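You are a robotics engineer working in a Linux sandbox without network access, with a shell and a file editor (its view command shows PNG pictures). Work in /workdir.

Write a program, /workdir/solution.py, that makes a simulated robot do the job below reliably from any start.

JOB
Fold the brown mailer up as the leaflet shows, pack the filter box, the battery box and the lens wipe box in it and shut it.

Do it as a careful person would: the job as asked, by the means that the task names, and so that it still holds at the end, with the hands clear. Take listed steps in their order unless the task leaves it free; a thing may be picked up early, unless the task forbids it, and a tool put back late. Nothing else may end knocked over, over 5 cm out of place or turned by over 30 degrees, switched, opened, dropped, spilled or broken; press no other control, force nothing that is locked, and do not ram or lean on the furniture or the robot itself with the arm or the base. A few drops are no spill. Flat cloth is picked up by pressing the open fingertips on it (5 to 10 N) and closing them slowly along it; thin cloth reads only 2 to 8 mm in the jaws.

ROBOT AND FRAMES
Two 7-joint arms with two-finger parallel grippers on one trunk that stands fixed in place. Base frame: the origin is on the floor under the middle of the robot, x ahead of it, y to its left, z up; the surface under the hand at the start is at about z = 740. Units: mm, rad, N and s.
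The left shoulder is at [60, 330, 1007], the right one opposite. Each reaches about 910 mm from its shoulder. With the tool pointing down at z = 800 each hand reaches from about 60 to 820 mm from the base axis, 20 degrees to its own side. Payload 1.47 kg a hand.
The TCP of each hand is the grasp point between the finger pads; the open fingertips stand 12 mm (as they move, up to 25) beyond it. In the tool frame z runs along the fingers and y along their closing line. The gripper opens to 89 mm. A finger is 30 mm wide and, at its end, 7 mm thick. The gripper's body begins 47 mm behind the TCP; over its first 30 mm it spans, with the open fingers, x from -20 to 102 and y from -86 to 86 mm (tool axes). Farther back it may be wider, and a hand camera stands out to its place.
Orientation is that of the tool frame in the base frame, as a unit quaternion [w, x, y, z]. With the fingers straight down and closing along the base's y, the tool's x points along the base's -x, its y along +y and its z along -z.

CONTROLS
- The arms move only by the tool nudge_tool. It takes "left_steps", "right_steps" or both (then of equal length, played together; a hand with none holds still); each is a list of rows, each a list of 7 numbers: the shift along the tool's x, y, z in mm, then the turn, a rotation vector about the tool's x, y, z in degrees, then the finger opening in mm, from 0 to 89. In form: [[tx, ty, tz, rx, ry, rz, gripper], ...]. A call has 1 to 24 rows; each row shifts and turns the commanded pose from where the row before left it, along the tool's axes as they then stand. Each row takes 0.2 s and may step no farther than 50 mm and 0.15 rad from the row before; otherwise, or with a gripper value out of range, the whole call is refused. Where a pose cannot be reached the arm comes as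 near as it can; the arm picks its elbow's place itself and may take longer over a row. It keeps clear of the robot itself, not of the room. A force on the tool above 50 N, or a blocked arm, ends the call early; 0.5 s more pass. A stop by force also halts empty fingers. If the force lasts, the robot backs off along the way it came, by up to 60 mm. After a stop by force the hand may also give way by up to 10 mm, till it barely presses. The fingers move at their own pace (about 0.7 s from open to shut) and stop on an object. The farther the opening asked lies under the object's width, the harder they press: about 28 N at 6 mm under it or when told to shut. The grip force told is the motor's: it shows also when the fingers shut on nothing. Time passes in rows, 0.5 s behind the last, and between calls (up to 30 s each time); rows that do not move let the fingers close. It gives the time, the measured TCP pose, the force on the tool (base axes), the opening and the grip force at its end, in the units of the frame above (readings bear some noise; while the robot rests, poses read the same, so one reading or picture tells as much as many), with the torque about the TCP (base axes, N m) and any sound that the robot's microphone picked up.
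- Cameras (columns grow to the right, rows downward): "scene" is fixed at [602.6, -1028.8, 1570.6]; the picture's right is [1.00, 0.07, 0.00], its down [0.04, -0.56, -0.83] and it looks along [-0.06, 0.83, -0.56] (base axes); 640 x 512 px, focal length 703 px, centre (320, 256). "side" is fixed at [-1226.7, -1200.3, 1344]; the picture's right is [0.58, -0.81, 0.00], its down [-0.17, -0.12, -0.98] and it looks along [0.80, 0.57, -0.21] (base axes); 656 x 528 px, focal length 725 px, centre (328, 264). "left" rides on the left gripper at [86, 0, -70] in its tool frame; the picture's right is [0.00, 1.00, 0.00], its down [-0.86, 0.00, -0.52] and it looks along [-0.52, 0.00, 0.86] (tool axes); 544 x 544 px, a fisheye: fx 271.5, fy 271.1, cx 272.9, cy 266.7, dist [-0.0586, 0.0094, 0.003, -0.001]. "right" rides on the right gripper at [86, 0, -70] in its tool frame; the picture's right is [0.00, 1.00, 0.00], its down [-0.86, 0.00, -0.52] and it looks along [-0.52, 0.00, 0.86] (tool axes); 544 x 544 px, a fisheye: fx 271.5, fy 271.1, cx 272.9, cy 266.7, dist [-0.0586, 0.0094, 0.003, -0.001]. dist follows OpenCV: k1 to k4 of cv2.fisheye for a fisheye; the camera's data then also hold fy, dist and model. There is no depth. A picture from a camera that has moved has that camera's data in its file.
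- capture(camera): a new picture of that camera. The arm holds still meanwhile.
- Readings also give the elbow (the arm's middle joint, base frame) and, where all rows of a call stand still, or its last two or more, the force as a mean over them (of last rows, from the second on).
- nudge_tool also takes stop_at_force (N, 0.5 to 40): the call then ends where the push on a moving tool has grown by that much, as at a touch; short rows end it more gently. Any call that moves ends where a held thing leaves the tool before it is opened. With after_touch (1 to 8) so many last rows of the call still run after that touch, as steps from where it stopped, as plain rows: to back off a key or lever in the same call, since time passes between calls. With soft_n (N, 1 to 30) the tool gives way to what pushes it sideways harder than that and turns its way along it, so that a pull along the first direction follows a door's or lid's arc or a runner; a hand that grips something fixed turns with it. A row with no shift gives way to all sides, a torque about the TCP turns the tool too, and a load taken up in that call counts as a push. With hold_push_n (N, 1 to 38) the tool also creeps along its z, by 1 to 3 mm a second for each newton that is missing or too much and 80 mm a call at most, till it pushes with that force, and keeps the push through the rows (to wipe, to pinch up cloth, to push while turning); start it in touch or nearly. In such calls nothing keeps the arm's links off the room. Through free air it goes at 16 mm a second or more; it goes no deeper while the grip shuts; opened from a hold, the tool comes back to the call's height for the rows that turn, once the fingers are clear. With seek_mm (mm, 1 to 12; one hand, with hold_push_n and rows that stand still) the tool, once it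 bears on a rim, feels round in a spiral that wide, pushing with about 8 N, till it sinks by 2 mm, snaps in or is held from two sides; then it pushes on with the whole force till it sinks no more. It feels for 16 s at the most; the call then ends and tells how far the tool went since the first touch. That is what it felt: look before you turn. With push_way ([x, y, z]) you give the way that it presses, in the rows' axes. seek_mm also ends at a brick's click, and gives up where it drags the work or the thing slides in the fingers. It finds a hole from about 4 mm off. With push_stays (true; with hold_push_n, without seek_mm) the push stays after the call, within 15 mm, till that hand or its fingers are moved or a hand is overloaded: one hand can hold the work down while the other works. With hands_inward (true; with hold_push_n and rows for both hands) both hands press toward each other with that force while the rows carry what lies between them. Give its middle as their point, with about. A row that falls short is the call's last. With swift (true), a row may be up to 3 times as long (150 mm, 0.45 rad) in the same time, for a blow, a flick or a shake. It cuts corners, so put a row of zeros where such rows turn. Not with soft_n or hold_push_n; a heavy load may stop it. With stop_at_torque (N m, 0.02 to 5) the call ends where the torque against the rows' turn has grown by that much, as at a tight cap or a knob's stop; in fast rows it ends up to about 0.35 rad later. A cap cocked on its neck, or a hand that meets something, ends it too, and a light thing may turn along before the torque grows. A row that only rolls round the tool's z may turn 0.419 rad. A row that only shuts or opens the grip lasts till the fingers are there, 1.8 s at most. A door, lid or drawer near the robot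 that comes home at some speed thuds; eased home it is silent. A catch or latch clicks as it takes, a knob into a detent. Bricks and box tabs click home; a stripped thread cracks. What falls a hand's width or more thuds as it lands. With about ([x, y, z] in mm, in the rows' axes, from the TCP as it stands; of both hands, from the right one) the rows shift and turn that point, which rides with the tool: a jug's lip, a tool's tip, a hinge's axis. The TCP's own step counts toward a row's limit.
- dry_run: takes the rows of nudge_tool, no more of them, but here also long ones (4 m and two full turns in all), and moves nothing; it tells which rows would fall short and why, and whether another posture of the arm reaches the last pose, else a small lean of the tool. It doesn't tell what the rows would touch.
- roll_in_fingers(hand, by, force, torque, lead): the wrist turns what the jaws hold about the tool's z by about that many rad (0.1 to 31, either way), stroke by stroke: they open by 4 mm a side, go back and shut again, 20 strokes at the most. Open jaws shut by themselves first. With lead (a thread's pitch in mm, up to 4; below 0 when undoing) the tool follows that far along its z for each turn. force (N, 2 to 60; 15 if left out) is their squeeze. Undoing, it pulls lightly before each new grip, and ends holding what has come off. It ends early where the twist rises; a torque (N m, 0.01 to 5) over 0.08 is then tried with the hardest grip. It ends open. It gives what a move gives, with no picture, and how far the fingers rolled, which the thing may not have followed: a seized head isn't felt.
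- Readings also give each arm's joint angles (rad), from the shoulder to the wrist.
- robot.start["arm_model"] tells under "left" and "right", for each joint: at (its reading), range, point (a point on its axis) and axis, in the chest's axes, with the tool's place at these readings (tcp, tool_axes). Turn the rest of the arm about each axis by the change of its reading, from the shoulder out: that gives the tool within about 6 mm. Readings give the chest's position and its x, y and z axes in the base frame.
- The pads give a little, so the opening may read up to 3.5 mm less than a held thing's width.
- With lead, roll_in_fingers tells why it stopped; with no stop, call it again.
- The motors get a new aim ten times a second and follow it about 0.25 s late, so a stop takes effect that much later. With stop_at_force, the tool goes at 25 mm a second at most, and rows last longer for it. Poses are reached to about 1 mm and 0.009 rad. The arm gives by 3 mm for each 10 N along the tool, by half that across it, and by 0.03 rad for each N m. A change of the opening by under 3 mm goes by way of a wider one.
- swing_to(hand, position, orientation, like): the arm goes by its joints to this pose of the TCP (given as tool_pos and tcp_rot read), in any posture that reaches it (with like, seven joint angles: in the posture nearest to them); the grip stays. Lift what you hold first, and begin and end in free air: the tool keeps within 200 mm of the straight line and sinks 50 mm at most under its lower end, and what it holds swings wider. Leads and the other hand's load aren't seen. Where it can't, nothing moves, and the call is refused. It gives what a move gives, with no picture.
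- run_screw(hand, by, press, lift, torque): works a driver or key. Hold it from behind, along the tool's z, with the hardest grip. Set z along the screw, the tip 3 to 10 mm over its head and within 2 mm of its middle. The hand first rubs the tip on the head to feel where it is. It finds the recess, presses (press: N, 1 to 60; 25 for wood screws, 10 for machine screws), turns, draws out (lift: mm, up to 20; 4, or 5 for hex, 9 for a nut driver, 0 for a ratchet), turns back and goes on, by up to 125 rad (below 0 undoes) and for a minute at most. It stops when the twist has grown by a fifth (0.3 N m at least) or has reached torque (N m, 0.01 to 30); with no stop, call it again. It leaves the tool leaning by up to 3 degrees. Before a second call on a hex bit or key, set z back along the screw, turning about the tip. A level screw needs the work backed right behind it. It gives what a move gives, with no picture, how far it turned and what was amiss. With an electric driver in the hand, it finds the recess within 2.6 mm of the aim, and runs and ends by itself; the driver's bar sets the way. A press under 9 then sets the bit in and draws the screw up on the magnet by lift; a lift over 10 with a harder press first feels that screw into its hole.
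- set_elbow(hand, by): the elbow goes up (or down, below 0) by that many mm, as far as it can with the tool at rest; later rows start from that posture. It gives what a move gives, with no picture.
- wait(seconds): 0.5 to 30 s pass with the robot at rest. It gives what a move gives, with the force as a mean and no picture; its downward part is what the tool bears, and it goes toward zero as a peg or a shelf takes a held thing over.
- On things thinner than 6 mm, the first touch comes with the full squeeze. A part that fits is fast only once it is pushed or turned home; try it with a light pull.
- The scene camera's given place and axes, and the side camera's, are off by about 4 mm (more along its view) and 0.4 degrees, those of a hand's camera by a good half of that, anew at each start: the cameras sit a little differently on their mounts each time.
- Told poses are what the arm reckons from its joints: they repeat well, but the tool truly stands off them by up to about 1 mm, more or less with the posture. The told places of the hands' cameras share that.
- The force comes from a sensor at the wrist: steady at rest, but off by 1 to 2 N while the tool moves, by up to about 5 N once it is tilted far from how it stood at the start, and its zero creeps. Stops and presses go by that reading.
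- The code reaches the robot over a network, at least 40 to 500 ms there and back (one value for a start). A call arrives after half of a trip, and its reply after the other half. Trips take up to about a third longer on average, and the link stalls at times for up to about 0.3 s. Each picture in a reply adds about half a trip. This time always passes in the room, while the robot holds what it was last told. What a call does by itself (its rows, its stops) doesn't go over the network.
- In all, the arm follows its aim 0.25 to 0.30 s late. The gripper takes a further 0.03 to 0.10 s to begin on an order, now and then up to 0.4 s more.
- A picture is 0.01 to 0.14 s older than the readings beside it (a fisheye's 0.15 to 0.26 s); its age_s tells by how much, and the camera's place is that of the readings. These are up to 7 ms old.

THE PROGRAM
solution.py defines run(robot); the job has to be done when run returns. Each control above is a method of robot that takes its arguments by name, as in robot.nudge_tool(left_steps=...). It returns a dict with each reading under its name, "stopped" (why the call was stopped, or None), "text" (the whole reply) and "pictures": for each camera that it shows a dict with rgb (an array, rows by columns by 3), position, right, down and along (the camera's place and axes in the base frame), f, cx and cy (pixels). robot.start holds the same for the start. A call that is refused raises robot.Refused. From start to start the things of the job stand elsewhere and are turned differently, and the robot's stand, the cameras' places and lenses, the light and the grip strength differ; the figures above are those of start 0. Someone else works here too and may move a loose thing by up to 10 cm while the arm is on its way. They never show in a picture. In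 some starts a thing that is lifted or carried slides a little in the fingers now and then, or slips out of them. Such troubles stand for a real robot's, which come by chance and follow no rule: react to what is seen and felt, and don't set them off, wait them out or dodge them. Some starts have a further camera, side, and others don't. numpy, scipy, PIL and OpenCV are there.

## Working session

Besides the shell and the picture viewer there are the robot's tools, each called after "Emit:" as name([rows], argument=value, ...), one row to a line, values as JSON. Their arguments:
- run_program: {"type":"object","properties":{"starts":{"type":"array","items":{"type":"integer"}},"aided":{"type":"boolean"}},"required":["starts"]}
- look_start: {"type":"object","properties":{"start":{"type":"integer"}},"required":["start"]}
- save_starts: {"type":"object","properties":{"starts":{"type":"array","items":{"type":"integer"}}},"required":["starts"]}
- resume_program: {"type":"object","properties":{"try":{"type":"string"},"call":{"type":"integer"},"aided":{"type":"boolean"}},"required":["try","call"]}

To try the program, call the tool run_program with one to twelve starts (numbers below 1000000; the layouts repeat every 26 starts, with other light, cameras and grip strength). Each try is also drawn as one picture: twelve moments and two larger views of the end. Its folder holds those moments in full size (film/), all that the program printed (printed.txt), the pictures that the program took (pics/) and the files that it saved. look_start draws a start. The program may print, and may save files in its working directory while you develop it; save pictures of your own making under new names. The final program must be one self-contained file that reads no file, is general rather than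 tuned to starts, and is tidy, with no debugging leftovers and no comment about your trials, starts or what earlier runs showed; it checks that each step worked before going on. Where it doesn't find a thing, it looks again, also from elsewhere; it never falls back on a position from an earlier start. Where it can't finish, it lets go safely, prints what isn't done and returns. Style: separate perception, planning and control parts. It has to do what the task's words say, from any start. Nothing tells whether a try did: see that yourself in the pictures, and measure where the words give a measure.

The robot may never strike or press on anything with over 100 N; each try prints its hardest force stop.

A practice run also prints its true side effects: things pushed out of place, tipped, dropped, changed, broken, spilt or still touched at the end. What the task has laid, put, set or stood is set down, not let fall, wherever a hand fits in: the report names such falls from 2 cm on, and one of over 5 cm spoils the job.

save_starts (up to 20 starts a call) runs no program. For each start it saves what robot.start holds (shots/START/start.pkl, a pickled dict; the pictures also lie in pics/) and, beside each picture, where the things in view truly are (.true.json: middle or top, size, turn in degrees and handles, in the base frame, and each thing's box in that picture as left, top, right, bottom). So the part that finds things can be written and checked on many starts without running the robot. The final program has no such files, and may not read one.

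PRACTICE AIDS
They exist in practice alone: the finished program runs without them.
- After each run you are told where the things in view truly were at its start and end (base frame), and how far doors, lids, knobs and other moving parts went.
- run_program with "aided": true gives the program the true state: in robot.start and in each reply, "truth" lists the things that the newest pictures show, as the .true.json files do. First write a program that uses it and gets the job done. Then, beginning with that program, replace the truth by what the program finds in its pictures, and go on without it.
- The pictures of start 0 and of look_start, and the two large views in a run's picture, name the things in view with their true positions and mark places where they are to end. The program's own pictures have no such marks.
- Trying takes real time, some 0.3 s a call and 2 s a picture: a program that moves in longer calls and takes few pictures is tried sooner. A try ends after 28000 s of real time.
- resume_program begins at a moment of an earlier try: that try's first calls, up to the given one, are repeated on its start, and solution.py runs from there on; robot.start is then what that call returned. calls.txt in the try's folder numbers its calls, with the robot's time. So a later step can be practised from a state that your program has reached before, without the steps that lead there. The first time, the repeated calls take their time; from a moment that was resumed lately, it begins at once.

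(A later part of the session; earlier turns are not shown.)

View /workdir/dev/m.png

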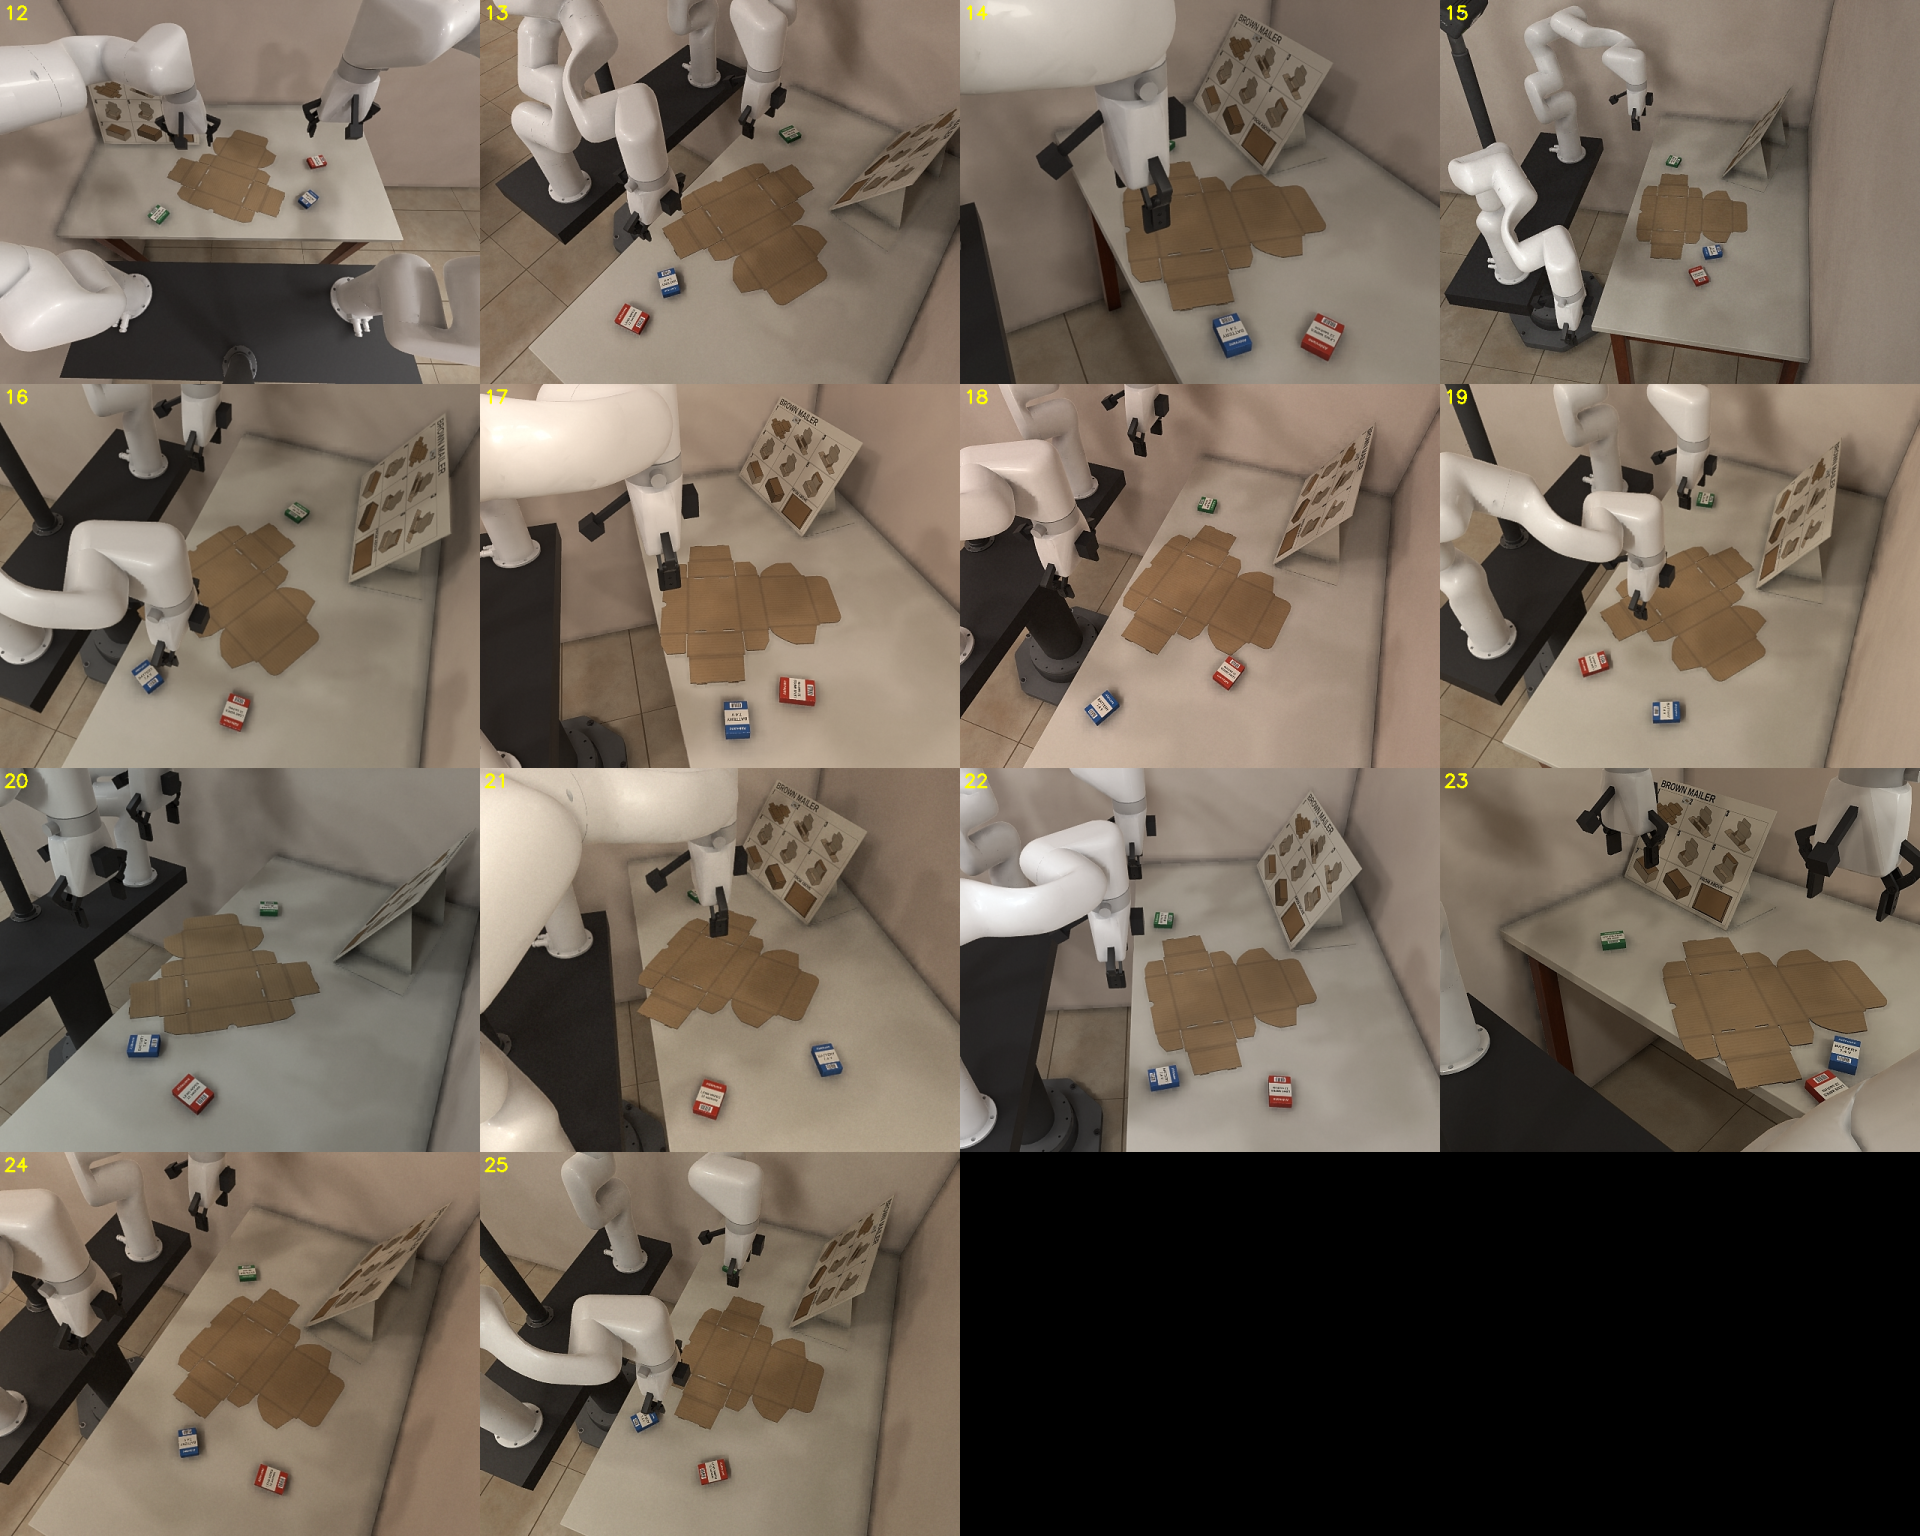

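View /workdir/dev/a.png

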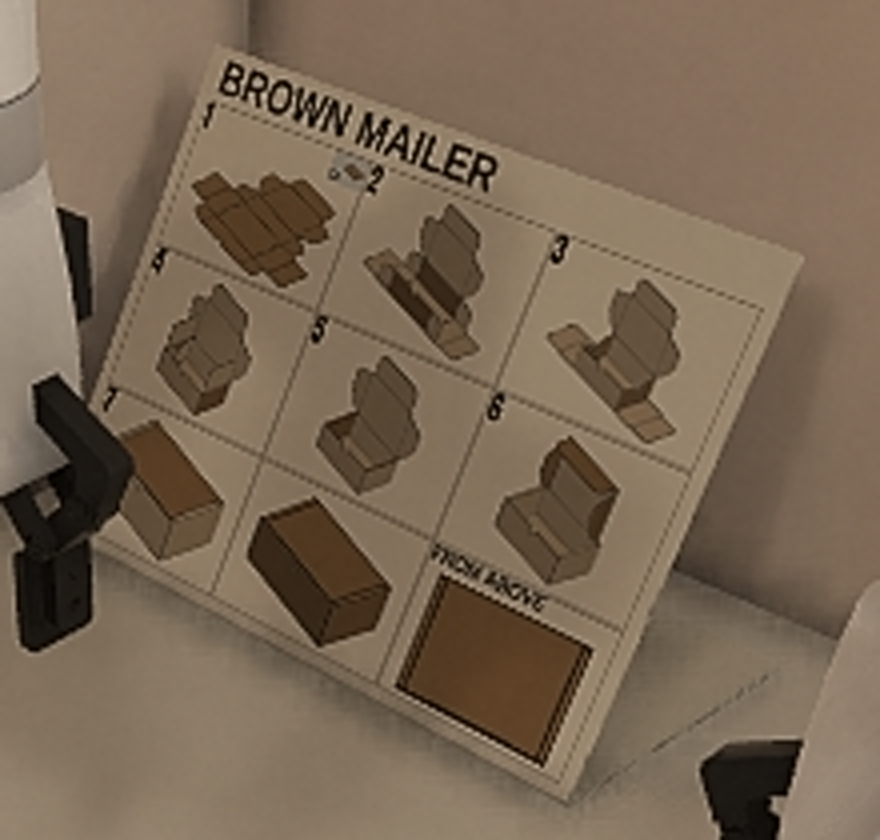

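```bash
cd /workdir; python3 - <<'E'
import json,glob,sys,pickle,numpy as np, collections
P=collections.defaultdict(lambda: collections.defaultdict(list))
for s in range(26):
    T={}
    for f in glob.glob(f'shots/{s}/pics/*.true.json'):
        for t in json.load(open(f))['things']: T[t['name']]=t
    m=T['brown mailer']; c=np.array(m['centre']); 
    # refine yaw
    a=np.radians(m['yaw'])
    if 'brown mailer tuck flap' in T:
        d=np.array(T['brown mailer tuck flap']['pivot'])-c
        a=np.arctan2(d[1],d[0])-np.pi/2
    else: continue
    R=np.array([[np.cos(a),-np.sin(a),0],[np.sin(a),np.cos(a),0],[0,0,1]])
    for k,t in T.items():
        if k.startswith('brown mailer '):
            for q in ('centre','pivot','top'):
                if q in t: P[k][q].append(R.T@(np.array(t[q])-c))
            if 'handles' in t: P[k]['h'].append(R.T@(np.array(t['handles'][0])-c))
            if 'axis' in t: P[k]['axis'].append(R.T@np.array(t['axis'])); P[k]['so'].append(t['shut_open']); P[k]['now'].append([t['now']])
np.set_printoptions(suppress=True,precision=1)
for k in sorted(P): print(k[13:].ljust(18),{q:np.mean(v,0).round(1).tolist() for q,v in P[k].items()},len(P[k]['centre']))
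for s in range(26):
    d=pickle.load(open(f'shots/{s}/start.pkl','rb'))
    print(s,d['left_tool_pos'],d['left_tcp_rot'],d['right_tool_pos'],d['right_tcp_rot'],d['chest position'],list(d['pictures']),d['pictures']['left']['f'],d['pictures']['left']['rgb'].shape)
E
```

```text
back wall          {'centre': [0.3, 93.0, 0.0], 'pivot': [0.1, 61.5, 0.0], 'axis': [1.0, -0.0, 0.0], 'so': [90.0, 0.0], 'now': [0.0]} 4
front wall         {'centre': [0.3, -92.7, 0.0], 'pivot': [0.4, -61.7, 0.0], 'axis': [-1.0, 0.0, 0.0], 'so': [90.0, 0.0], 'now': [0.0]} 3
inside             {'top': [-0.2, 3.7, 2.0]} 0
left back ear      {'centre': [-122.3, 92.0, 0.0], 'pivot': [-95.0, 94.0, 0.0], 'h': [-144.4, 87.7, 0.0], 'axis': [0.0, 1.0, 0.0], 'so': [90.0, 0.0], 'now': [0.0]} 3
left front ear     {'centre': [-122.3, -91.8, 0.0], 'pivot': [-94.9, -94.0, 0.0], 'h': [-144.0, -87.9, 0.0], 'axis': [0.0, 1.0, 0.0], 'so': [90.0, 0.0], 'now': [0.0]} 4
left inner wall    {'centre': [-199.2, 0.2, 0.0], 'pivot': [-168.0, -0.2, 0.0], 'h': [-222.6, -0.3, 0.0], 'axis': [0.0, 1.0, 0.0], 'so': [90.0, 0.0], 'now': [0.0]} 3
left lid wing      {'centre': [-110.4, 185.5, 0.0], 'pivot': [-87.3, 182.6, 0.0], 'h': [-132.9, 198.4, 0.0], 'axis': [0.0, 1.0, 0.0], 'so': [90.0, 0.0], 'now': [0.0]} 3
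left outer wall    {'centre': [-129.9, 0.0, 0.0], 'pivot': [-98.2, -0.0, 0.0], 'axis': [0.0, 1.0, 0.0], 'so': [90.0, 0.0], 'now': [0.0]} 4
left wall top      {'centre': [-164.7, 0.1, 0.0], 'pivot': [-161.3, -0.2, 0.0], 'axis': [0.0, 1.0, 0.0], 'so': [90.0, 0.0], 'now': [0.0]} 3
lid                {'centre': [0.1, 184.5, 0.0], 'pivot': [0.3, 124.4, 0.0], 'axis': [1.0, -0.0, 0.0], 'so': [90.0, 0.0], 'now': [0.0]} 4
right back ear     {'centre': [122.3, 91.5, 0.0], 'pivot': [95.2, 93.7, 0.0], 'h': [144.4, 87.9, 0.0], 'axis': [-0.0, -1.0, 0.0], 'so': [90.0, 0.0], 'now': [0.0]} 2
right inner wall   {'centre': [200.3, -0.1, 0.0], 'pivot': [168.9, 0.1, 0.0], 'h': [223.1, 0.4, 0.0], 'axis': [0.0, -1.0, 0.0], 'so': [90.0, 0.0], 'now': [0.0]} 1
right lid wing     {'centre': [110.6, 185.0, 0.0], 'pivot': [86.9, 182.8, 0.0], 'h': [133.1, 198.2, 0.0], 'axis': [-0.0, -1.0, 0.0], 'so': [90.0, 0.0], 'now': [0.0]} 4
right outer wall   {'centre': [130.9, -0.1, 0.0], 'pivot': [98.6, -0.4, 0.0], 'axis': [0.0, -1.0, 0.0], 'so': [90.0, 0.0], 'now': [0.0]} 1
right wall top     {'centre': [165.3, 0.3, 0.0], 'pivot': [162.2, -0.3, 0.0], 'axis': [0.0, -1.0, 0.0], 'so': [90.0, 0.0], 'now': [0.0]} 1
tuck flap          {'centre': [0.1, 272.2, 0.0], 'pivot': [0.0, 244.1, 0.0], 'h': [0.0, 291.8, 0.0], 'axis': [1.0, -0.0, 0.0], 'so': [90.0, 0.0], 'now': [0.0]} 4
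0 [411.1, 212.7, 1060.6] [0.0, 0.0, 1.0, 0.0] [430.6, -169.5, 1051.4] [0.0, 0.001, 1.0, 0.0] [-0.1, -0.1, 1006.9] ['scene', 'right', 'left', 'side'] 271.5 (544, 544, 3)
1 [424.8, 183.4, 1064.2] [0.0, 0.0, 1.0, 0.0] [508.1, -227.3, 976.2] [0.0, 0.001, 1.0, -0.001] [0.0, 0.0, 1007.1] ['scene', 'right', 'left', 'side'] 271.5 (544, 544, 3)
2 [427.6, 177.0, 1063.9] [0.0, -0.001, 1.0, 0.0] [415.4, -205.5, 1036.2] [0.0, 0.001, 1.0, -0.001] [0.1, 0.1, 1007.2] ['scene', 'right', 'left', 'side'] 271.5 (544, 544, 3)
3 [461.6, 21.4, 1020.6] [0.0, 0.001, 1.0, 0.0] [403.7, -463.5, 1082.7] [0.0, 0.0, 1.0, 0.0] [-0.1, 0.1, 1007.1] ['scene', 'right', 'left', 'side'] 271.5 (544, 544, 3)
4 [457.5, 73.1, 1003.4] [0.001, 0.0, 1.0, 0.0] [426.2, -276.5, 1047.4] [0.0, 0.0, 1.0, 0.001] [-0.0, -0.1, 1007.2] ['scene', 'right', 'left', 'side'] 271.5 (544, 544, 3)
5 [421.7, 189.3, 1033.9] [0.0, 0.0, 1.0, 0.001] [403.8, -226.1, 1077.2] [0.0, 0.0, 1.0, 0.0] [0.1, -0.2, 1006.8] ['scene', 'right', 'left', 'side'] 271.5 (544, 544, 3)
6 [526.8, 197.4, 989.3] [0.0, 0.0, 1.0, 0.0] [404.0, -225.3, 1046.3] [0.001, 0.0, 1.0, 0.0] [-0.1, 0.1, 1007.0] ['scene', 'right', 'left', 'side'] 271.5 (544, 544, 3)
7 [513.3, 96.3, 981.4] [0.001, 0.0, 1.0, 0.0] [438.7, -305.0, 996.4] [0.0, -0.001, 1.0, -0.001] [-0.1, -0.1, 1007.0] ['scene', 'right', 'left', 'side'] 271.5 (544, 544, 3)
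8 [381.6, 87.1, 1069.0] [-0.001, 0.001, 1.0, 0.0] [462.0, -247.4, 1005.2] [0.0, -0.001, 1.0, 0.002] [0.0, -0.0, 1007.0] ['scene', 'right', 'left', 'side'] 271.5 (544, 544, 3)
9 [518.6, 178.8, 973.3] [0.0, 0.0, 1.0, 0.0] [506.0, -334.4, 992.7] [0.0, 0.0, 1.0, 0.0] [-0.1, 0.2, 1007.1] ['scene', 'right', 'left', 'side'] 271.5 (544, 544, 3)
10 [416.7, 201.3, 1054.4] [0.0, -0.001, 1.0, 0.0] [412.2, -210.6, 1056.2] [0.0, 0.0, 1.0, 0.0] [0.2, -0.1, 1007.0] ['scene', 'right', 'left', 'side'] 271.5 (544, 544, 3)
11 [462.0, 19.0, 1051.6] [0.0, 0.0, 1.0, 0.0] [512.3, -355.6, 974.1] [0.0, 0.001, 1.0, 0.001] [-0.3, 0.0, 1006.9] ['scene', 'right', 'left', 'side'] 271.5 (544, 544, 3)
12 [440.2, 142.8, 1008.9] [0.0, -0.001, 1.0, 0.0] [406.1, -221.6, 1081.4] [0.0, -0.001, 1.0, 0.0] [0.0, 0.1, 1007.1] ['scene', 'right', 'left', 'side'] 271.5 (544, 544, 3)
13 [498.2, 13.2, 993.9] [0.001, -0.001, 1.0, 0.001] [483.4, -345.7, 975.1] [0.0, -0.001, 1.0, 0.0] [0.1, -0.1, 1006.9] ['scene', 'right', 'left', 'side'] 271.5 (544, 544, 3)
14 [453.4, 322.1, 1045.3] [0.0, 0.0, 1.0, 0.0] [383.4, -79.6, 1057.3] [0.0, 0.001, 1.0, 0.0] [-0.1, 0.1, 1007.0] ['scene', 'right', 'left', 'side'] 271.5 (544, 544, 3)
15 [412.9, 209.1, 1055.3] [0.0, -0.001, 1.0, -0.001] [446.9, -672.3, 1024.1] [0.002, 0.0, 1.0, 0.0] [0.1, -0.0, 1007.1] ['scene', 'right', 'left', 'side'] 271.5 (544, 544, 3)
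16 [376.6, 107.4, 1062.9] [0.0, 0.0, 1.0, 0.0] [480.7, -282.2, 979.9] [0.0, -0.002, 1.0, 0.0] [-0.1, 0.0, 1007.0] ['scene', 'right', 'left', 'side'] 271.5 (544, 544, 3)
17 [432.1, 165.8, 1036.3] [0.0, -0.001, 1.0, 0.0] [412.7, -210.2, 1056.0] [0.0, 0.003, 1.0, 0.002] [-0.1, 0.1, 1006.8] ['scene', 'right', 'left', 'side'] 271.5 (544, 544, 3)
18 [402.2, 228.4, 1069.8] [0.0, -0.001, 1.0, -0.001] [428.0, -176.3, 1032.7] [0.0, -0.001, 1.0, 0.0] [0.1, 0.0, 1007.1] ['scene', 'right', 'left', 'side'] 271.5 (544, 544, 3)
19 [448.4, 112.5, 1027.3] [0.0, 0.0, 1.0, 0.0] [474.9, -200.7, 976.4] [0.001, -0.001, 1.0, 0.0] [-0.0, 0.1, 1007.0] ['scene', 'right', 'left', 'side'] 271.5 (544, 544, 3)
20 [372.8, 120.4, 1079.6] [0.0, 0.0, 1.0, 0.0] [439.0, -146.0, 1052.6] [0.0, -0.001, 1.0, 0.0] [-0.1, 0.1, 1007.0] ['scene', 'right', 'left', 'side'] 271.5 (544, 544, 3)
21 [455.4, 338.8, 1032.4] [0.0, 0.0, 1.0, 0.0] [388.4, -46.0, 1066.9] [0.0, -0.001, 1.0, 0.0] [0.0, -0.2, 1006.9] ['scene', 'right', 'left', 'side'] 271.5 (544, 544, 3)
22 [430.4, 170.0, 1033.3] [0.0, 0.0, 1.0, 0.0] [410.1, -214.9, 1073.2] [0.0, 0.0, 1.0, 0.0] [-0.1, -0.2, 1007.0] ['scene', 'right', 'left', 'side'] 271.5 (544, 544, 3)
23 [433.1, 235.9, 1019.8] [0.002, -0.002, 1.0, -0.001] [425.3, -182.6, 1070.5] [0.0, 0.0, 1.0, 0.0] [0.1, 0.0, 1007.0] ['scene', 'right', 'left', 'side'] 271.5 (544, 544, 3)
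24 [391.1, 247.2, 1070.0] [0.0, -0.001, 1.0, 0.0] [365.9, -138.9, 1078.8] [0.0, 0.0, 1.0, 0.0] [-0.2, -0.0, 1007.0] ['scene', 'right', 'left', 'side'] 271.5 (544, 544, 3)
25 [510.9, 198.0, 986.3] [0.0, -0.001, 1.0, -0.001] [470.0, -176.4, 978.3] [0.0, -0.003, 1.0, 0.0] [0.0, -0.1, 1006.9] ['scene', 'right', 'left', 'side'] 271.5 (544, 544, 3)
```

Emit:
look_start(start=8)

```text
time: 0.0
left_tool_pos: [381.6, 87.1, 1069.0]
left_tcp_rot: [-0.001, 0.001, 1.0, 0.0]
left_force: [0.0, 0.0, 0.0]
left_torque: [0.0, 0.0, 0.0]
left_width: 88.8
left_finger_force: 0.1
left_joint angles: [0.735, -0.257, -0.077, 2.014, -0.019, 1.384, -2.478]
left_elbow: [45.2, 349.1, 1303.9]
right_tool_pos: [462.0, -247.4, 1005.2]
right_tcp_rot: [0.0, -0.001, 1.0, 0.002]
right_force: [0.0, 0.0, 0.0]
right_torque: [0.0, 0.0, 0.0]
right_width: 88.8
right_finger_force: 0.0
right_joint angles: [1.569, -0.634, -1.105, 2.129, -0.567, 1.367, -2.459]
right_elbow: [107.0, -483.9, 1257.2]
chest position: [0.0, -0.0, 1007.0]
chest axes: [[1.0, 0.0004, 0.0], [-0.0004, 1.0, 0.0], [0.0, 0.0, 1.0]]
pictures: runs/003_start8/pics/000_scene.png, runs/003_start8/pics/000_right.png, runs/003_start8/pics/000_left.png, runs/003_start8/pics/000_side.png
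```

```bash
cd /workdir; cat > dev/lib0.py <<'E'
import numpy as np, pickle, json, math, os, sys
from scipy.spatial.transform import Rotation as Rot
np.set_printoptions(suppress=True, precision=1, linewidth=160)
def q2R(q): return Rot.from_quat([q[1],q[2],q[3],q[0]]).as_matrix()
def R2q(R):
    q=Rot.from_matrix(R).as_quat(); return [float(q[3]),float(q[0]),float(q[1]),float(q[2])]
def rx(d): return Rot.from_euler('x',d,degrees=True).as_matrix()
def ry(d): return Rot.from_euler('y',d,degrees=True).as_matrix()
def rz(d): return Rot.from_euler('z',d,degrees=True).as_matrix()
DOWN=np.diag([-1.,1,-1])
def V(*a): return np.array(a,float)
class B:
    def __init__(s,robot):
        s.r=robot; s.last=robot.start; s.g={h:min(89,robot.start[h+'_width']) for h in('left','right')}; s.truth={}; s.n=0; s.up(robot.start)
    def up(s,o):
        if 'left_tool_pos' in o: s.last=o
        for t in o.get('truth',[]) or []: s.truth[t['name']]=t
        return o
    def pose(s,h): return np.array(s.last[h+'_tool_pos'],float),q2R(s.last[h+'_tcp_rot'])
    def F(s,h): return np.array(s.last[h+'_force'],float)
    def rows(s,h,way,step=40,turn=8,n=None):
        p,R=s.pose(h); out=[]
        for w in way:
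            p1=p if w[0] is None else np.array(w[0],float); R1=R if w[1] is None else w[1]
            if len(w)>2 and w[2] is not None: s.g[h]=float(w[2])
            rv=Rot.from_matrix(R.T@R1).as_rotvec()
            k=max(1,int(np.ceil(max(np.linalg.norm(p1-p)/step,np.degrees(np.linalg.norm(rv))/turn))))
            dp=(p1-p)/k; dR=Rot.from_rotvec(rv/k).as_matrix()
            for i in range(k):
                out.append([*map(float,R.T@dp),*map(float,np.degrees(rv/k)),s.g[h]]); R=R@dR
            p=p1
        return out
    def go(s,h,way,step=40,turn=8,**kw):
        rows=s.rows(h,way,step,turn)
        for i in range(0,len(rows),24):
            o=s.up(s.r.nudge_tool(**{h+'_steps':rows[i:i+24]},**kw))
            if o['stopped']: print('STOP',o['stopped']); break
        return o
    def cap(s,c):
        o=s.up(s.r.capture(camera=c)); return o['pictures'][c]
    def say(s,h,tag=''):
        print(tag,h,s.last['time'],s.pose(h)[0],'F',s.F(h),'w',s.last[h+'_width'])
E
cat > dev/e1.py <<'E'
def run(robot):
    b=B(robot)
    print(os.getcwd(), os.listdir('.'), os.path.exists('/workdir/dev/lib0.py'))
    print(robot.start['truth'])
    o=b.go('left',[(V(640,200,1000),ry(-35)@DOWN)])
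    print(o['text'], list(o), list(o['pictures']))
    b.go('left',[(V(680,220,960),rz(15)@ry(-25)@DOWN)])
    o=robot.capture(camera='left'); print(o['text'],list(o))
    b.go('left',[(V(560,180,960),DOWN)])
    b.go('right',[(V(560,-30,940),DOWN)])
    b.cap('right')
    b.cap('scene')
    print(robot.dry_run(left_steps=[[0,0,100,0,0,0,89]])['text'])
E
cat dev/lib0.py dev/e1.py > solution.py
```

```text
(no output)
```

Emit:
run_program(starts=[8], aided=true)

```text
start 8: the program ran to its end; ended at 7 s after 8 calls; force stops 0; side effects: none; picture: runs/004_start8/film.png
truly, at the start (base frame, mm): brown mailer middle [519.0, -3.0, 741.0], turned -88.0 degrees; filter box middle [422.0, 283.0, 748.0], turned 164.0 degrees; brown mailer inside top [523.0, -2.0, 743.0], turned -88.0 degrees; battery box middle [412.0, -294.0, 751.0], turned -157.0 degrees; lens wipe box middle [686.0, -254.0, 749.0], turned 56.0 degrees; brown mailer right inner wall middle [526.0, -202.0, 741.0], turned to 0.0 degrees (shut 90.0, open 0.0); brown mailer right wall top middle [525.0, -167.0, 741.0], turned to 0.0 degrees (shut 90.0, open 0.0); brown mailer right front ear middle [432.0, -128.0, 741.0], turned to -0.0 degrees (shut 90.0, open 0.0); brown mailer right outer wall middle [524.0, -133.0, 741.0], turned to 0.0 degrees (shut 90.0, open 0.0); brown mailer right back ear middle [615.0, -122.0, 741.0], turned to 0.0 degrees (shut 90.0, open 0.0); brown mailer left front ear middle [423.0, 116.0, 741.0], turned to -0.0 degrees (shut 90.0, open 0.0); brown mailer front wall middle [426.0, -6.0, 741.0], turned to 0.0 degrees (shut 90.0, open 0.0); brown mailer left outer wall middle [515.0, 127.0, 741.0], turned to 0.0 degrees (shut 90.0, open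 0.0); brown mailer left wall top middle [513.0, 162.0, 741.0], turned to 0.0 degrees (shut 90.0, open 0.0); brown mailer left inner wall middle [512.0, 196.0, 741.0], turned to 0.0 degrees (shut 90.0, open 0.0); brown mailer right lid wing middle [708.0, -106.0, 741.0], turned to 0.0 degrees (shut 90.0, open 0.0)
truly, at the end (base frame, mm): brown mailer middle [519.0, -3.0, 741.0], turned -88.0 degrees; filter box middle [422.0, 283.0, 748.0], turned 164.0 degrees; brown mailer inside top [523.0, -2.0, 743.0], turned -88.0 degrees; battery box middle [412.0, -294.0, 751.0], turned -157.0 degrees; lens wipe box middle [686.0, -254.0, 749.0], turned 56.0 degrees; brown mailer back wall middle [612.0, 1.0, 741.0], turned to -0.0 degrees (shut 90.0, open 0.0); brown mailer left wall top middle [513.0, 162.0, 741.0], turned to 0.0 degrees (shut 90.0, open 0.0); brown mailer left inner wall middle [512.0, 196.0, 741.0], turned to 0.0 degrees (shut 90.0, open 0.0); brown mailer right back ear middle [615.0, -122.0, 741.0], turned to 0.0 degrees (shut 90.0, open 0.0); brown mailer right outer wall middle [524.0, -133.0, 741.0], turned to 0.0 degrees (shut 90.0, open 0.0); brown mailer left outer wall middle [515.0, 127.0, 741.0], turned to 0.0 degrees (shut 90.0, open 0.0); brown mailer left back ear middle [606.0, 123.0, 741.0], turned to 0.0 degrees (shut 90.0, open 0.0); brown mailer front wall middle [426.0, -6.0, 741.0], turned to 0.0 degrees (shut 90.0, open 0.0); brown mailer right wall top middle [525.0, -167.0, 741.0], turned to 0.0 degrees (shut 90.0, open 0.0); brown mailer lid middle [704.0, 4.0, 741.0], turned to -0.0 degrees (shut 90.0, open 0.0); brown mailer right front ear middle [432.0, -128.0, 741.0], turned to -0.0 degrees (shut 90.0, open 0.0)
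truly, parts that move: brown mailer right inner wall turns from 90 (shut) to 0 (open) degrees: 0 at the start, 0 to 0 on the way, 0 at the end; brown mailer right wall top turns from 90 (shut) to 0 (open) degrees: 0 at the start, 0 to 0 on the way, 0 at the end; brown mailer right front ear turns from 90 (shut) to 0 (open) degrees: -0 at the start, -0 to -0 on the way, -0 at the end; brown mailer right outer wall turns from 90 (shut) to 0 (open) degrees: 0 at the start, 0 to 0 on the way, 0 at the end; brown mailer right back ear turns from 90 (shut) to 0 (open) degrees: 0 at the start, 0 to 0 on the way, 0 at the end; brown mailer left front ear turns from 90 (shut) to 0 (open) degrees: -0 at the start, -0 to -0 on the way, -0 at the end; brown mailer front wall turns from 90 (shut) to 0 (open) degrees: 0 at the start, 0 to 0 on the way, 0 at the end; brown mailer left outer wall turns from 90 (shut) to 0 (open) degrees: 0 at the start, 0 to 0 on the way, 0 at the end
'shut_open': [90.0, 0.0]}, {'name': 'brown mailer left front ear', 'centre': [423.0, 116.0, 741.0], 'handles': [[426.0, 139.0, 741.0]], 'moves': 'turns', 'axis': [1.0, 0.04, 0.0], 'pivot': [422.0, 89.0, 741.0], 'now': -0.0, 'shut_open': [90.0, 0.0]}, {'name': 'brown mailer front wall', 'centre': [426.0, -6.0, 741.0], 'moves': 'turns', 'axis': [-0.04, 1.0, 0.0], 'pivot': [458.0, -5.0, 741.0], 'now': 0.0, 'shut_open': [90.0, 0.0]}, {'name': 'brown mailer left outer wall', 'centre': [515.0, 127.0, 741.0], 'moves': 'turns', 'axis': [1.0, 0.04, 0.0], 'pivot': [516.0, 96.0, 741.0], 'now': 0.0, 'shut_open': [90.0, 0.0]}, {'name': 'brown mailer left wall top', 'centre': [513.0, 162.0, 741.0], 'moves': 'turns', 'axis': [1.0, 0.04, 0.0], 'pivot': [513.0, 159.0, 741.0], 'now': 0.0, 'shut_open': [90.0, 0.0]}, {'name':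 'brown mailer left inner wall', 'centre': [512.0, 196.0, 741.0], 'handles': [[511.0, 220.0, 741.0]], 'moves': 'turns', 'axis': [1.0, 0.04, 0.0], 'pivot': [513.0, 165.0, 741.0], 'now': 0.0, 'shut_open': [90.0, 0.0]}, {'name': 'brown mailer right lid wing', 'centre': [708.0, -106.0, 741.0], 'handles': [[722.0, -128.0, 741.0]], 'moves': 'turns', 'axis': [-1.0, -0.04, 0.0], 'pivot': [705.0, -83.0, 741.0], 'now': 0.0, 'shut_open': [90.0, 0.0]}]
time: 2.2
left_tool_pos: [639.8, 199.3, 1000.3]
left_tcp_rot: [0.3, 0.001, 0.954, 0.0]
left_force: [1.1, 1.4, 0.2]
left_torque: [-0.19, 0.14, -0.11]
left_width: 88.8
left_finger_force: 0.1
left_joint angles: [0.51, 0.061, -0.276, 2.121, -0.321, 0.384, -2.642]
left_elbow: [127.0, 309.1, 1295.8]
right_tool_pos: [461.9, -247.5, 1005.2]
right_tcp_rot: [0.0, -0.001, 1.0, 0.001]
right_force: [0.2, 0.3, 0.5]
right_torque: [-0.03, 0.02, 0.0]
right_width: 88.8
right_finger_force: 0.1
right_joint angles: [1.569, -0.634, -1.105, 2.129, -0.567, 1.365, -2.459]
right_elbow: [107.0, -483.9, 1257.2]
left joints allow a turn about the tool's z of: [0.349, -5.76]
chest position: [0.0, -0.0, 1007.0]
chest axes: [[1.0, 0.0, 0.0], [0.0, 1.0, 0.0], [0.0, 0.0, 1.0]] ['stopped', 'text', 'time', 'left_tool_pos', 'left_tcp_rot', 'left_force', 'left_torque', 'left_width', 'left_finger_force', 'left_joint angles', 'left_elbow', 'right_tool_pos', 'right_tcp_rot', 'right_force', 'right_torque', 'right_width', 'right_finger_force', 'right_joint angles', 'right_elbow', "left joints allow a turn about the tool's z of", 'chest position', 'chest axes', 'truth', 'pictures'] []
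taken ['stopped', 'text', 'taken', 'truth', 'pictures']
every row is in reach
```

```bash
cd /workdir; ls -R runs/004_start8 | head -40; cat runs/004_start8/calls.txt; head -c 400 runs/004_start8/printed.txt
```

```text
runs/004_start8:
calls.txt
film
film.png
pics
printed.txt
solution.py

runs/004_start8/film:
00_0s.png
01_0s.png
02_5s.png
03_5s.png
04_5s.png
05_5s.png
06_7s.png
07_7s.png
08_7s.png
09_7s.png
10_7s.png
11_7s.png

runs/004_start8/pics:
000_left.json
000_left.png
000_right.json
000_right.png
000_scene.json
000_scene.png
000_side.json
000_side.png
003_left.json
003_left.png
007_right.json
007_right.png
008_scene.json
008_scene.png
1 2.2 s nudge_tool
2 3.5 s nudge_tool
3 3.6 s capture
4 5.1 s nudge_tool
5 7.1 s nudge_tool
6 7.1 s capture
7 7.2 s capture
8 7.3 s dry_run
/workdir/runs/004_start8 ['.link', 'solution.py', 'printed.txt', 'pics'] True
[{'name': 'brown mailer', 'centre': [519.0, -3.0, 741.0], 'size': [196.0, 123.0, 3.0], 'yaw': -88.0, 'tilt': 0, 'foot_top_z': [740.0, 743.0]}, {'name': 'filter box', 'centre': [422.0, 283.0, 748.0], 'size': [54.0, 54.0, 17.0], 'yaw': 164.0, 'tilt': 0, 'foot_top_z': [740.0, 757.0]}, {'name': 'brown mailer inside', 'top': 
```

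View /workdir/runs/004_start8/film.png

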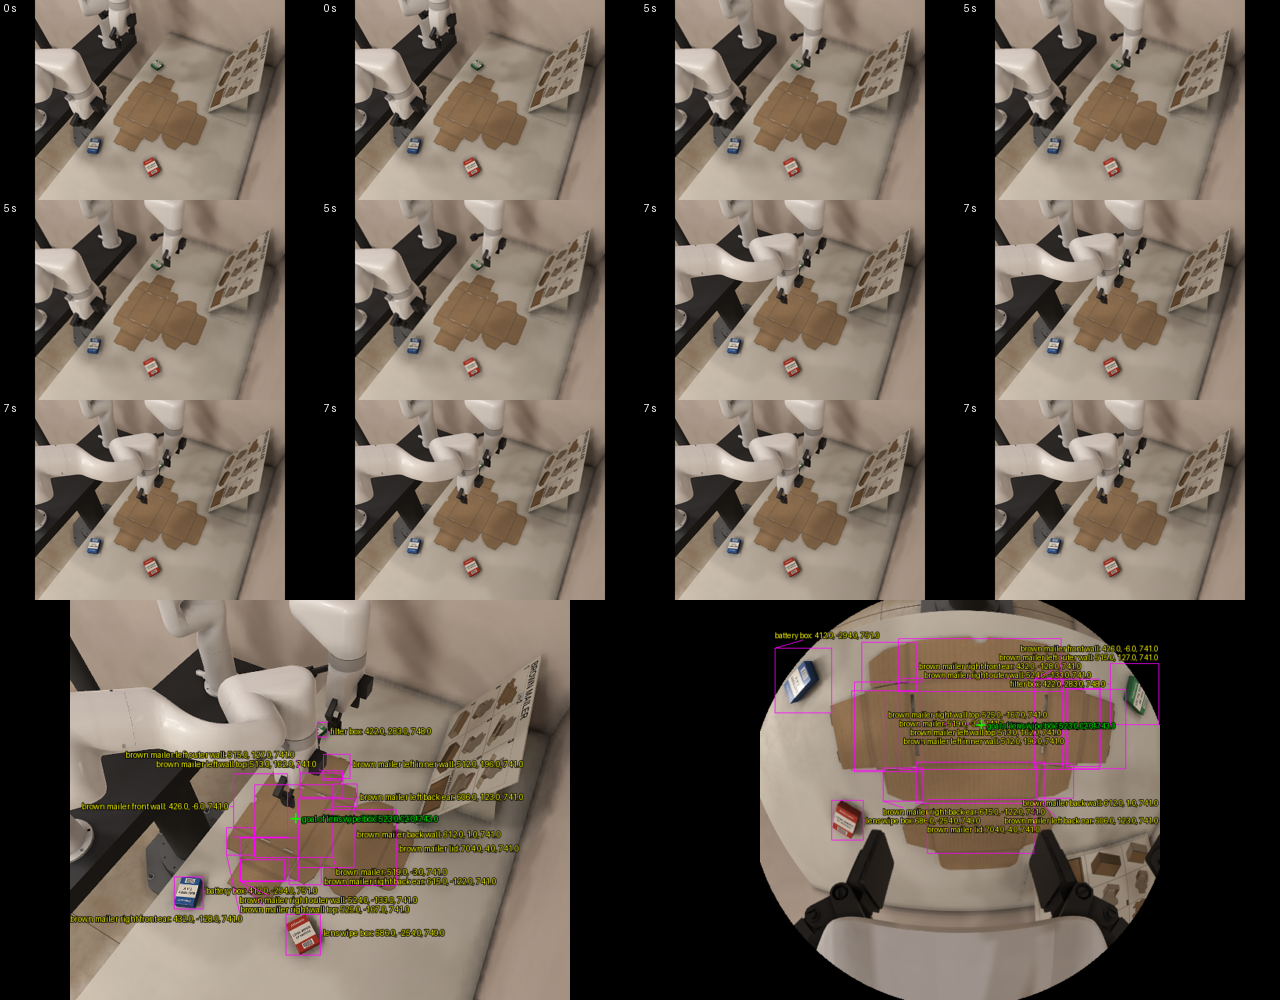

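```bash
cd /workdir; python3 - <<'E'
import cv2,numpy as np
a=cv2.imread('runs/004_start8/pics/003_left.png')[::-1,::-1]
b=cv2.imread('runs/004_start8/pics/007_right.png')
cv2.imwrite('dev/a.png',cv2.resize(np.hstack([a,b]),None,fx=1.7,fy=1.7,interpolation=cv2.INTER_CUBIC))
E
```

```text
(no output)
```

View /workdir/dev/a.png

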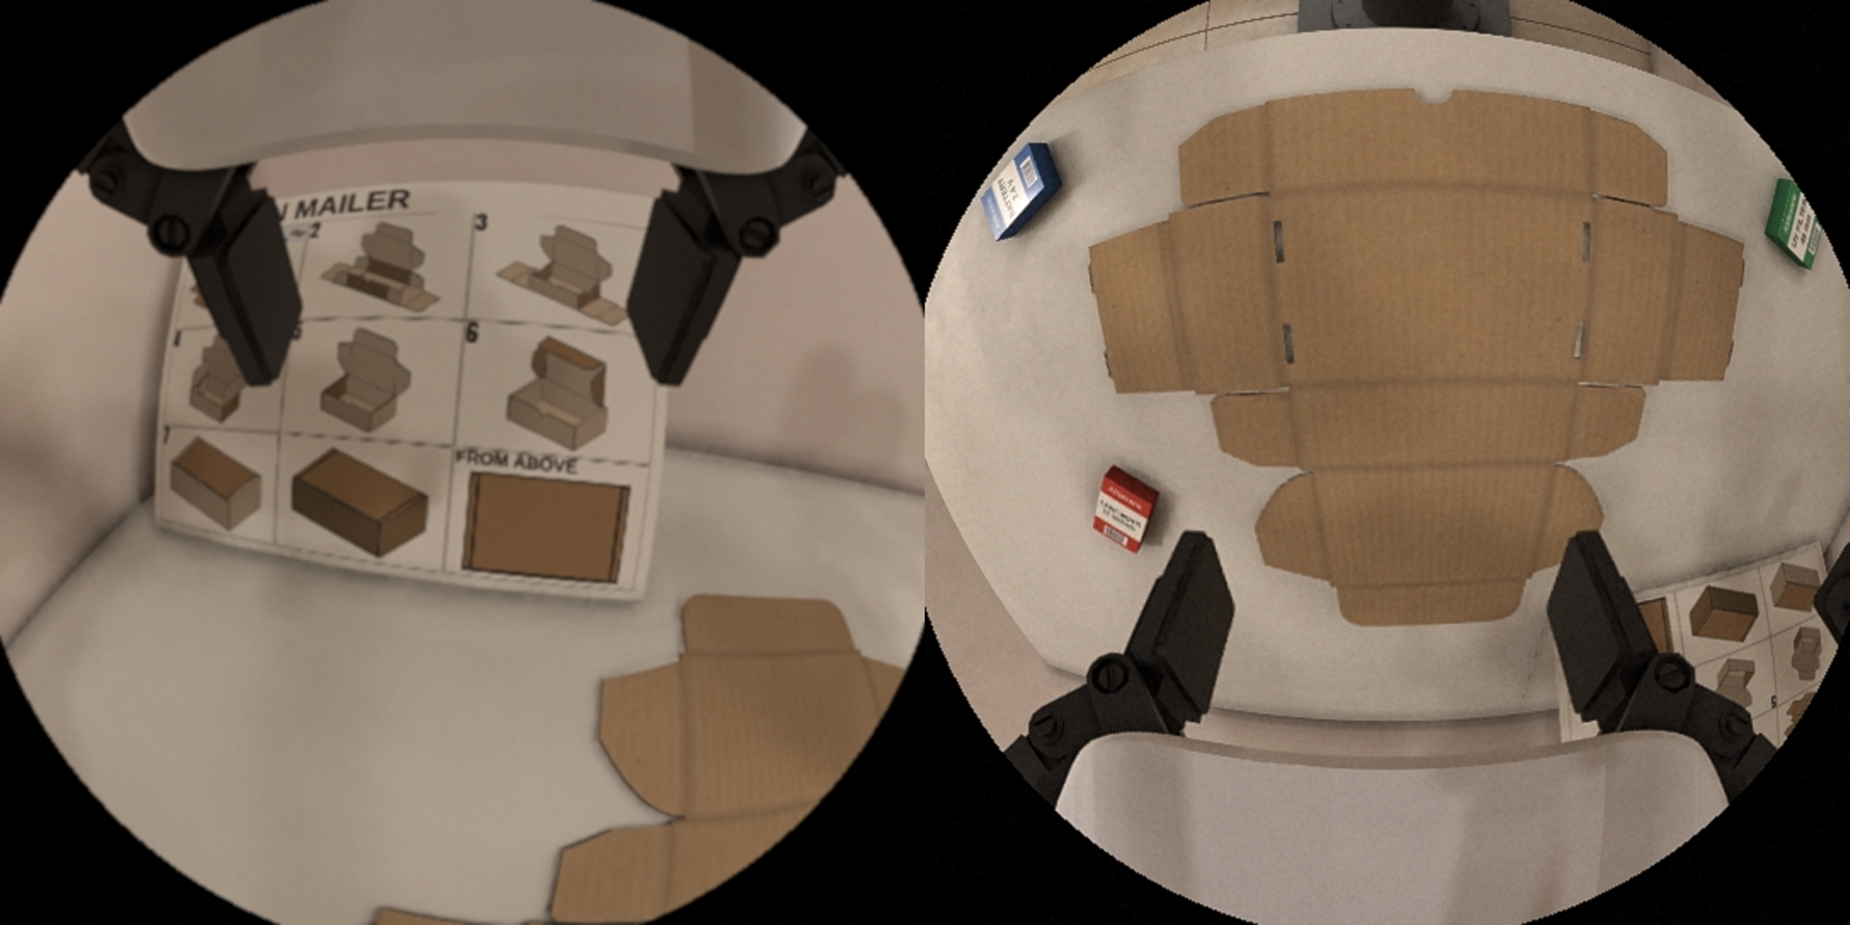

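```bash
cd /workdir; cat > dev/cam.py <<'E'
import numpy as np, cv2, json
class Cam:
    def __init__(s,d):
        s.p=np.array(d['position'],float); s.R=np.array([d['right'],d['down'],d['along']],float)
        s.f=d['f']; s.fy=d.get('fy',s.f); s.cx=d['cx']; s.cy=d['cy']; s.k=np.array(d['dist']) if d.get('model')=='fisheye' else None
        s.rgb=d.get('rgb')
    def proj(s,P):
        q=(np.asarray(P,float)-s.p)@s.R.T
        if s.k is None: x=q[...,0]/q[...,2]; y=q[...,1]/q[...,2]
        else:
            r=np.hypot(q[...,0],q[...,1])+1e-9; t=np.arctan2(r,q[...,2]); t2=t*t
            td=t*(1+t2*(s.k[0]+t2*(s.k[1]+t2*(s.k[2]+t2*s.k[3])))); x=q[...,0]*td/r; y=q[...,1]*td/r
        return np.stack([s.f*x+s.cx,s.fy*y+s.cy],-1)
    def ray(s,uv):
        uv=np.asarray(uv,float); x=(uv[...,0]-s.cx)/s.f; y=(uv[...,1]-s.cy)/s.fy
        if s.k is None: d=np.stack([x,y,np.ones_like(x)],-1)
        else:
            td=np.hypot(x,y)+1e-9; t=td.copy()
            for _ in range(8):
                t2=t*t; t=td/(1+t2*(s.k[0]+t2*(s.k[1]+t2*(s.k[2]+t2*s.k[3]))))
            d=np.stack([x/td*np.sin(t),y/td*np.sin(t),np.cos(t)],-1)
        d=d@s.R; return d/np.linalg.norm(d,axis=-1,keepdims=True)
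    def warp(s,P):
        uv=s.proj(P).astype(np.float32); return cv2.remap(s.rgb,uv[...,0],uv[...,1],cv2.INTER_CUBIC)
def load(path):
    d=json.load(open(path.replace('.png','.json'))); d['rgb']=cv2.imread(path); return Cam(d)
E
python3 - <<'E'
import sys; sys.path.insert(0,'dev')
from cam import *
c=load('runs/004_start8/pics/007_right.png')
a=np.radians(-87.8); R=np.array([[np.cos(a),-np.sin(a),0],[np.sin(a),np.cos(a),0],[0,0,1]])
S=3
X,Y=np.meshgrid(np.arange(-250,250,1/S),np.arange(320,-140,-1/S))
im=c.warp(np.stack([X,Y,X*0],-1)@R.T+[519.3,-2.6,743])
for x in range(-250,250,50): cv2.line(im,((x+250)*S,0),((x+250)*S,2000),(255,0,0),1); cv2.putText(im,str(x),((x+250)*S,15),0,0.5,(255,0,0))
for y in range(-100,320,50): cv2.line(im,(0,(320-y)*S),(2000,(320-y)*S),(255,0,0),1); cv2.putText(im,str(y),(0,(320-y)*S),0,0.5,(255,0,0))
cv2.imwrite('dev/a.png',im)
E
cat > dev/e1.py <<'E'
def look(p,t,up=V(0,0,1)):
    # tool pose with camera at p looking to t
    a=(t-p)/np.linalg.norm(t-p); r=np.cross(a,up); r/=np.linalg.norm(r); d=np.cross(a,r)
    C=np.array([[0,1,0],[-.856,0,-.517],[-.517,0,.856]])
    R=np.array([r,d,a]).T@C
    R=Rot.from_matrix(R).as_matrix()
    return p-R@V(86,0,-70),R
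def run(robot):
    b=B(robot)
    b.go('left',[(V(560,80,1000),DOWN)])
    b.go('right',[(V(500,-150,1000),DOWN)])
    p,R=V(560,-90,1000),rz(90)@ry(-45)@DOWN
    b.go('right',[(p,R)])
    b.say('right')
    for g in (89,40,0):
        b.go('left',[(None,None,g)]); b.cap('right')
    b.go('left',[(V(560,120,1000),rz(-90)@DOWN,0)]); b.say('left')
    for g in (0,40,89):
        b.go('left',[(None,None,g)]); b.cap('right')
    b.cap('scene')
E
cat dev/lib0.py dev/e1.py > solution.py
```

```text
(no output)
```

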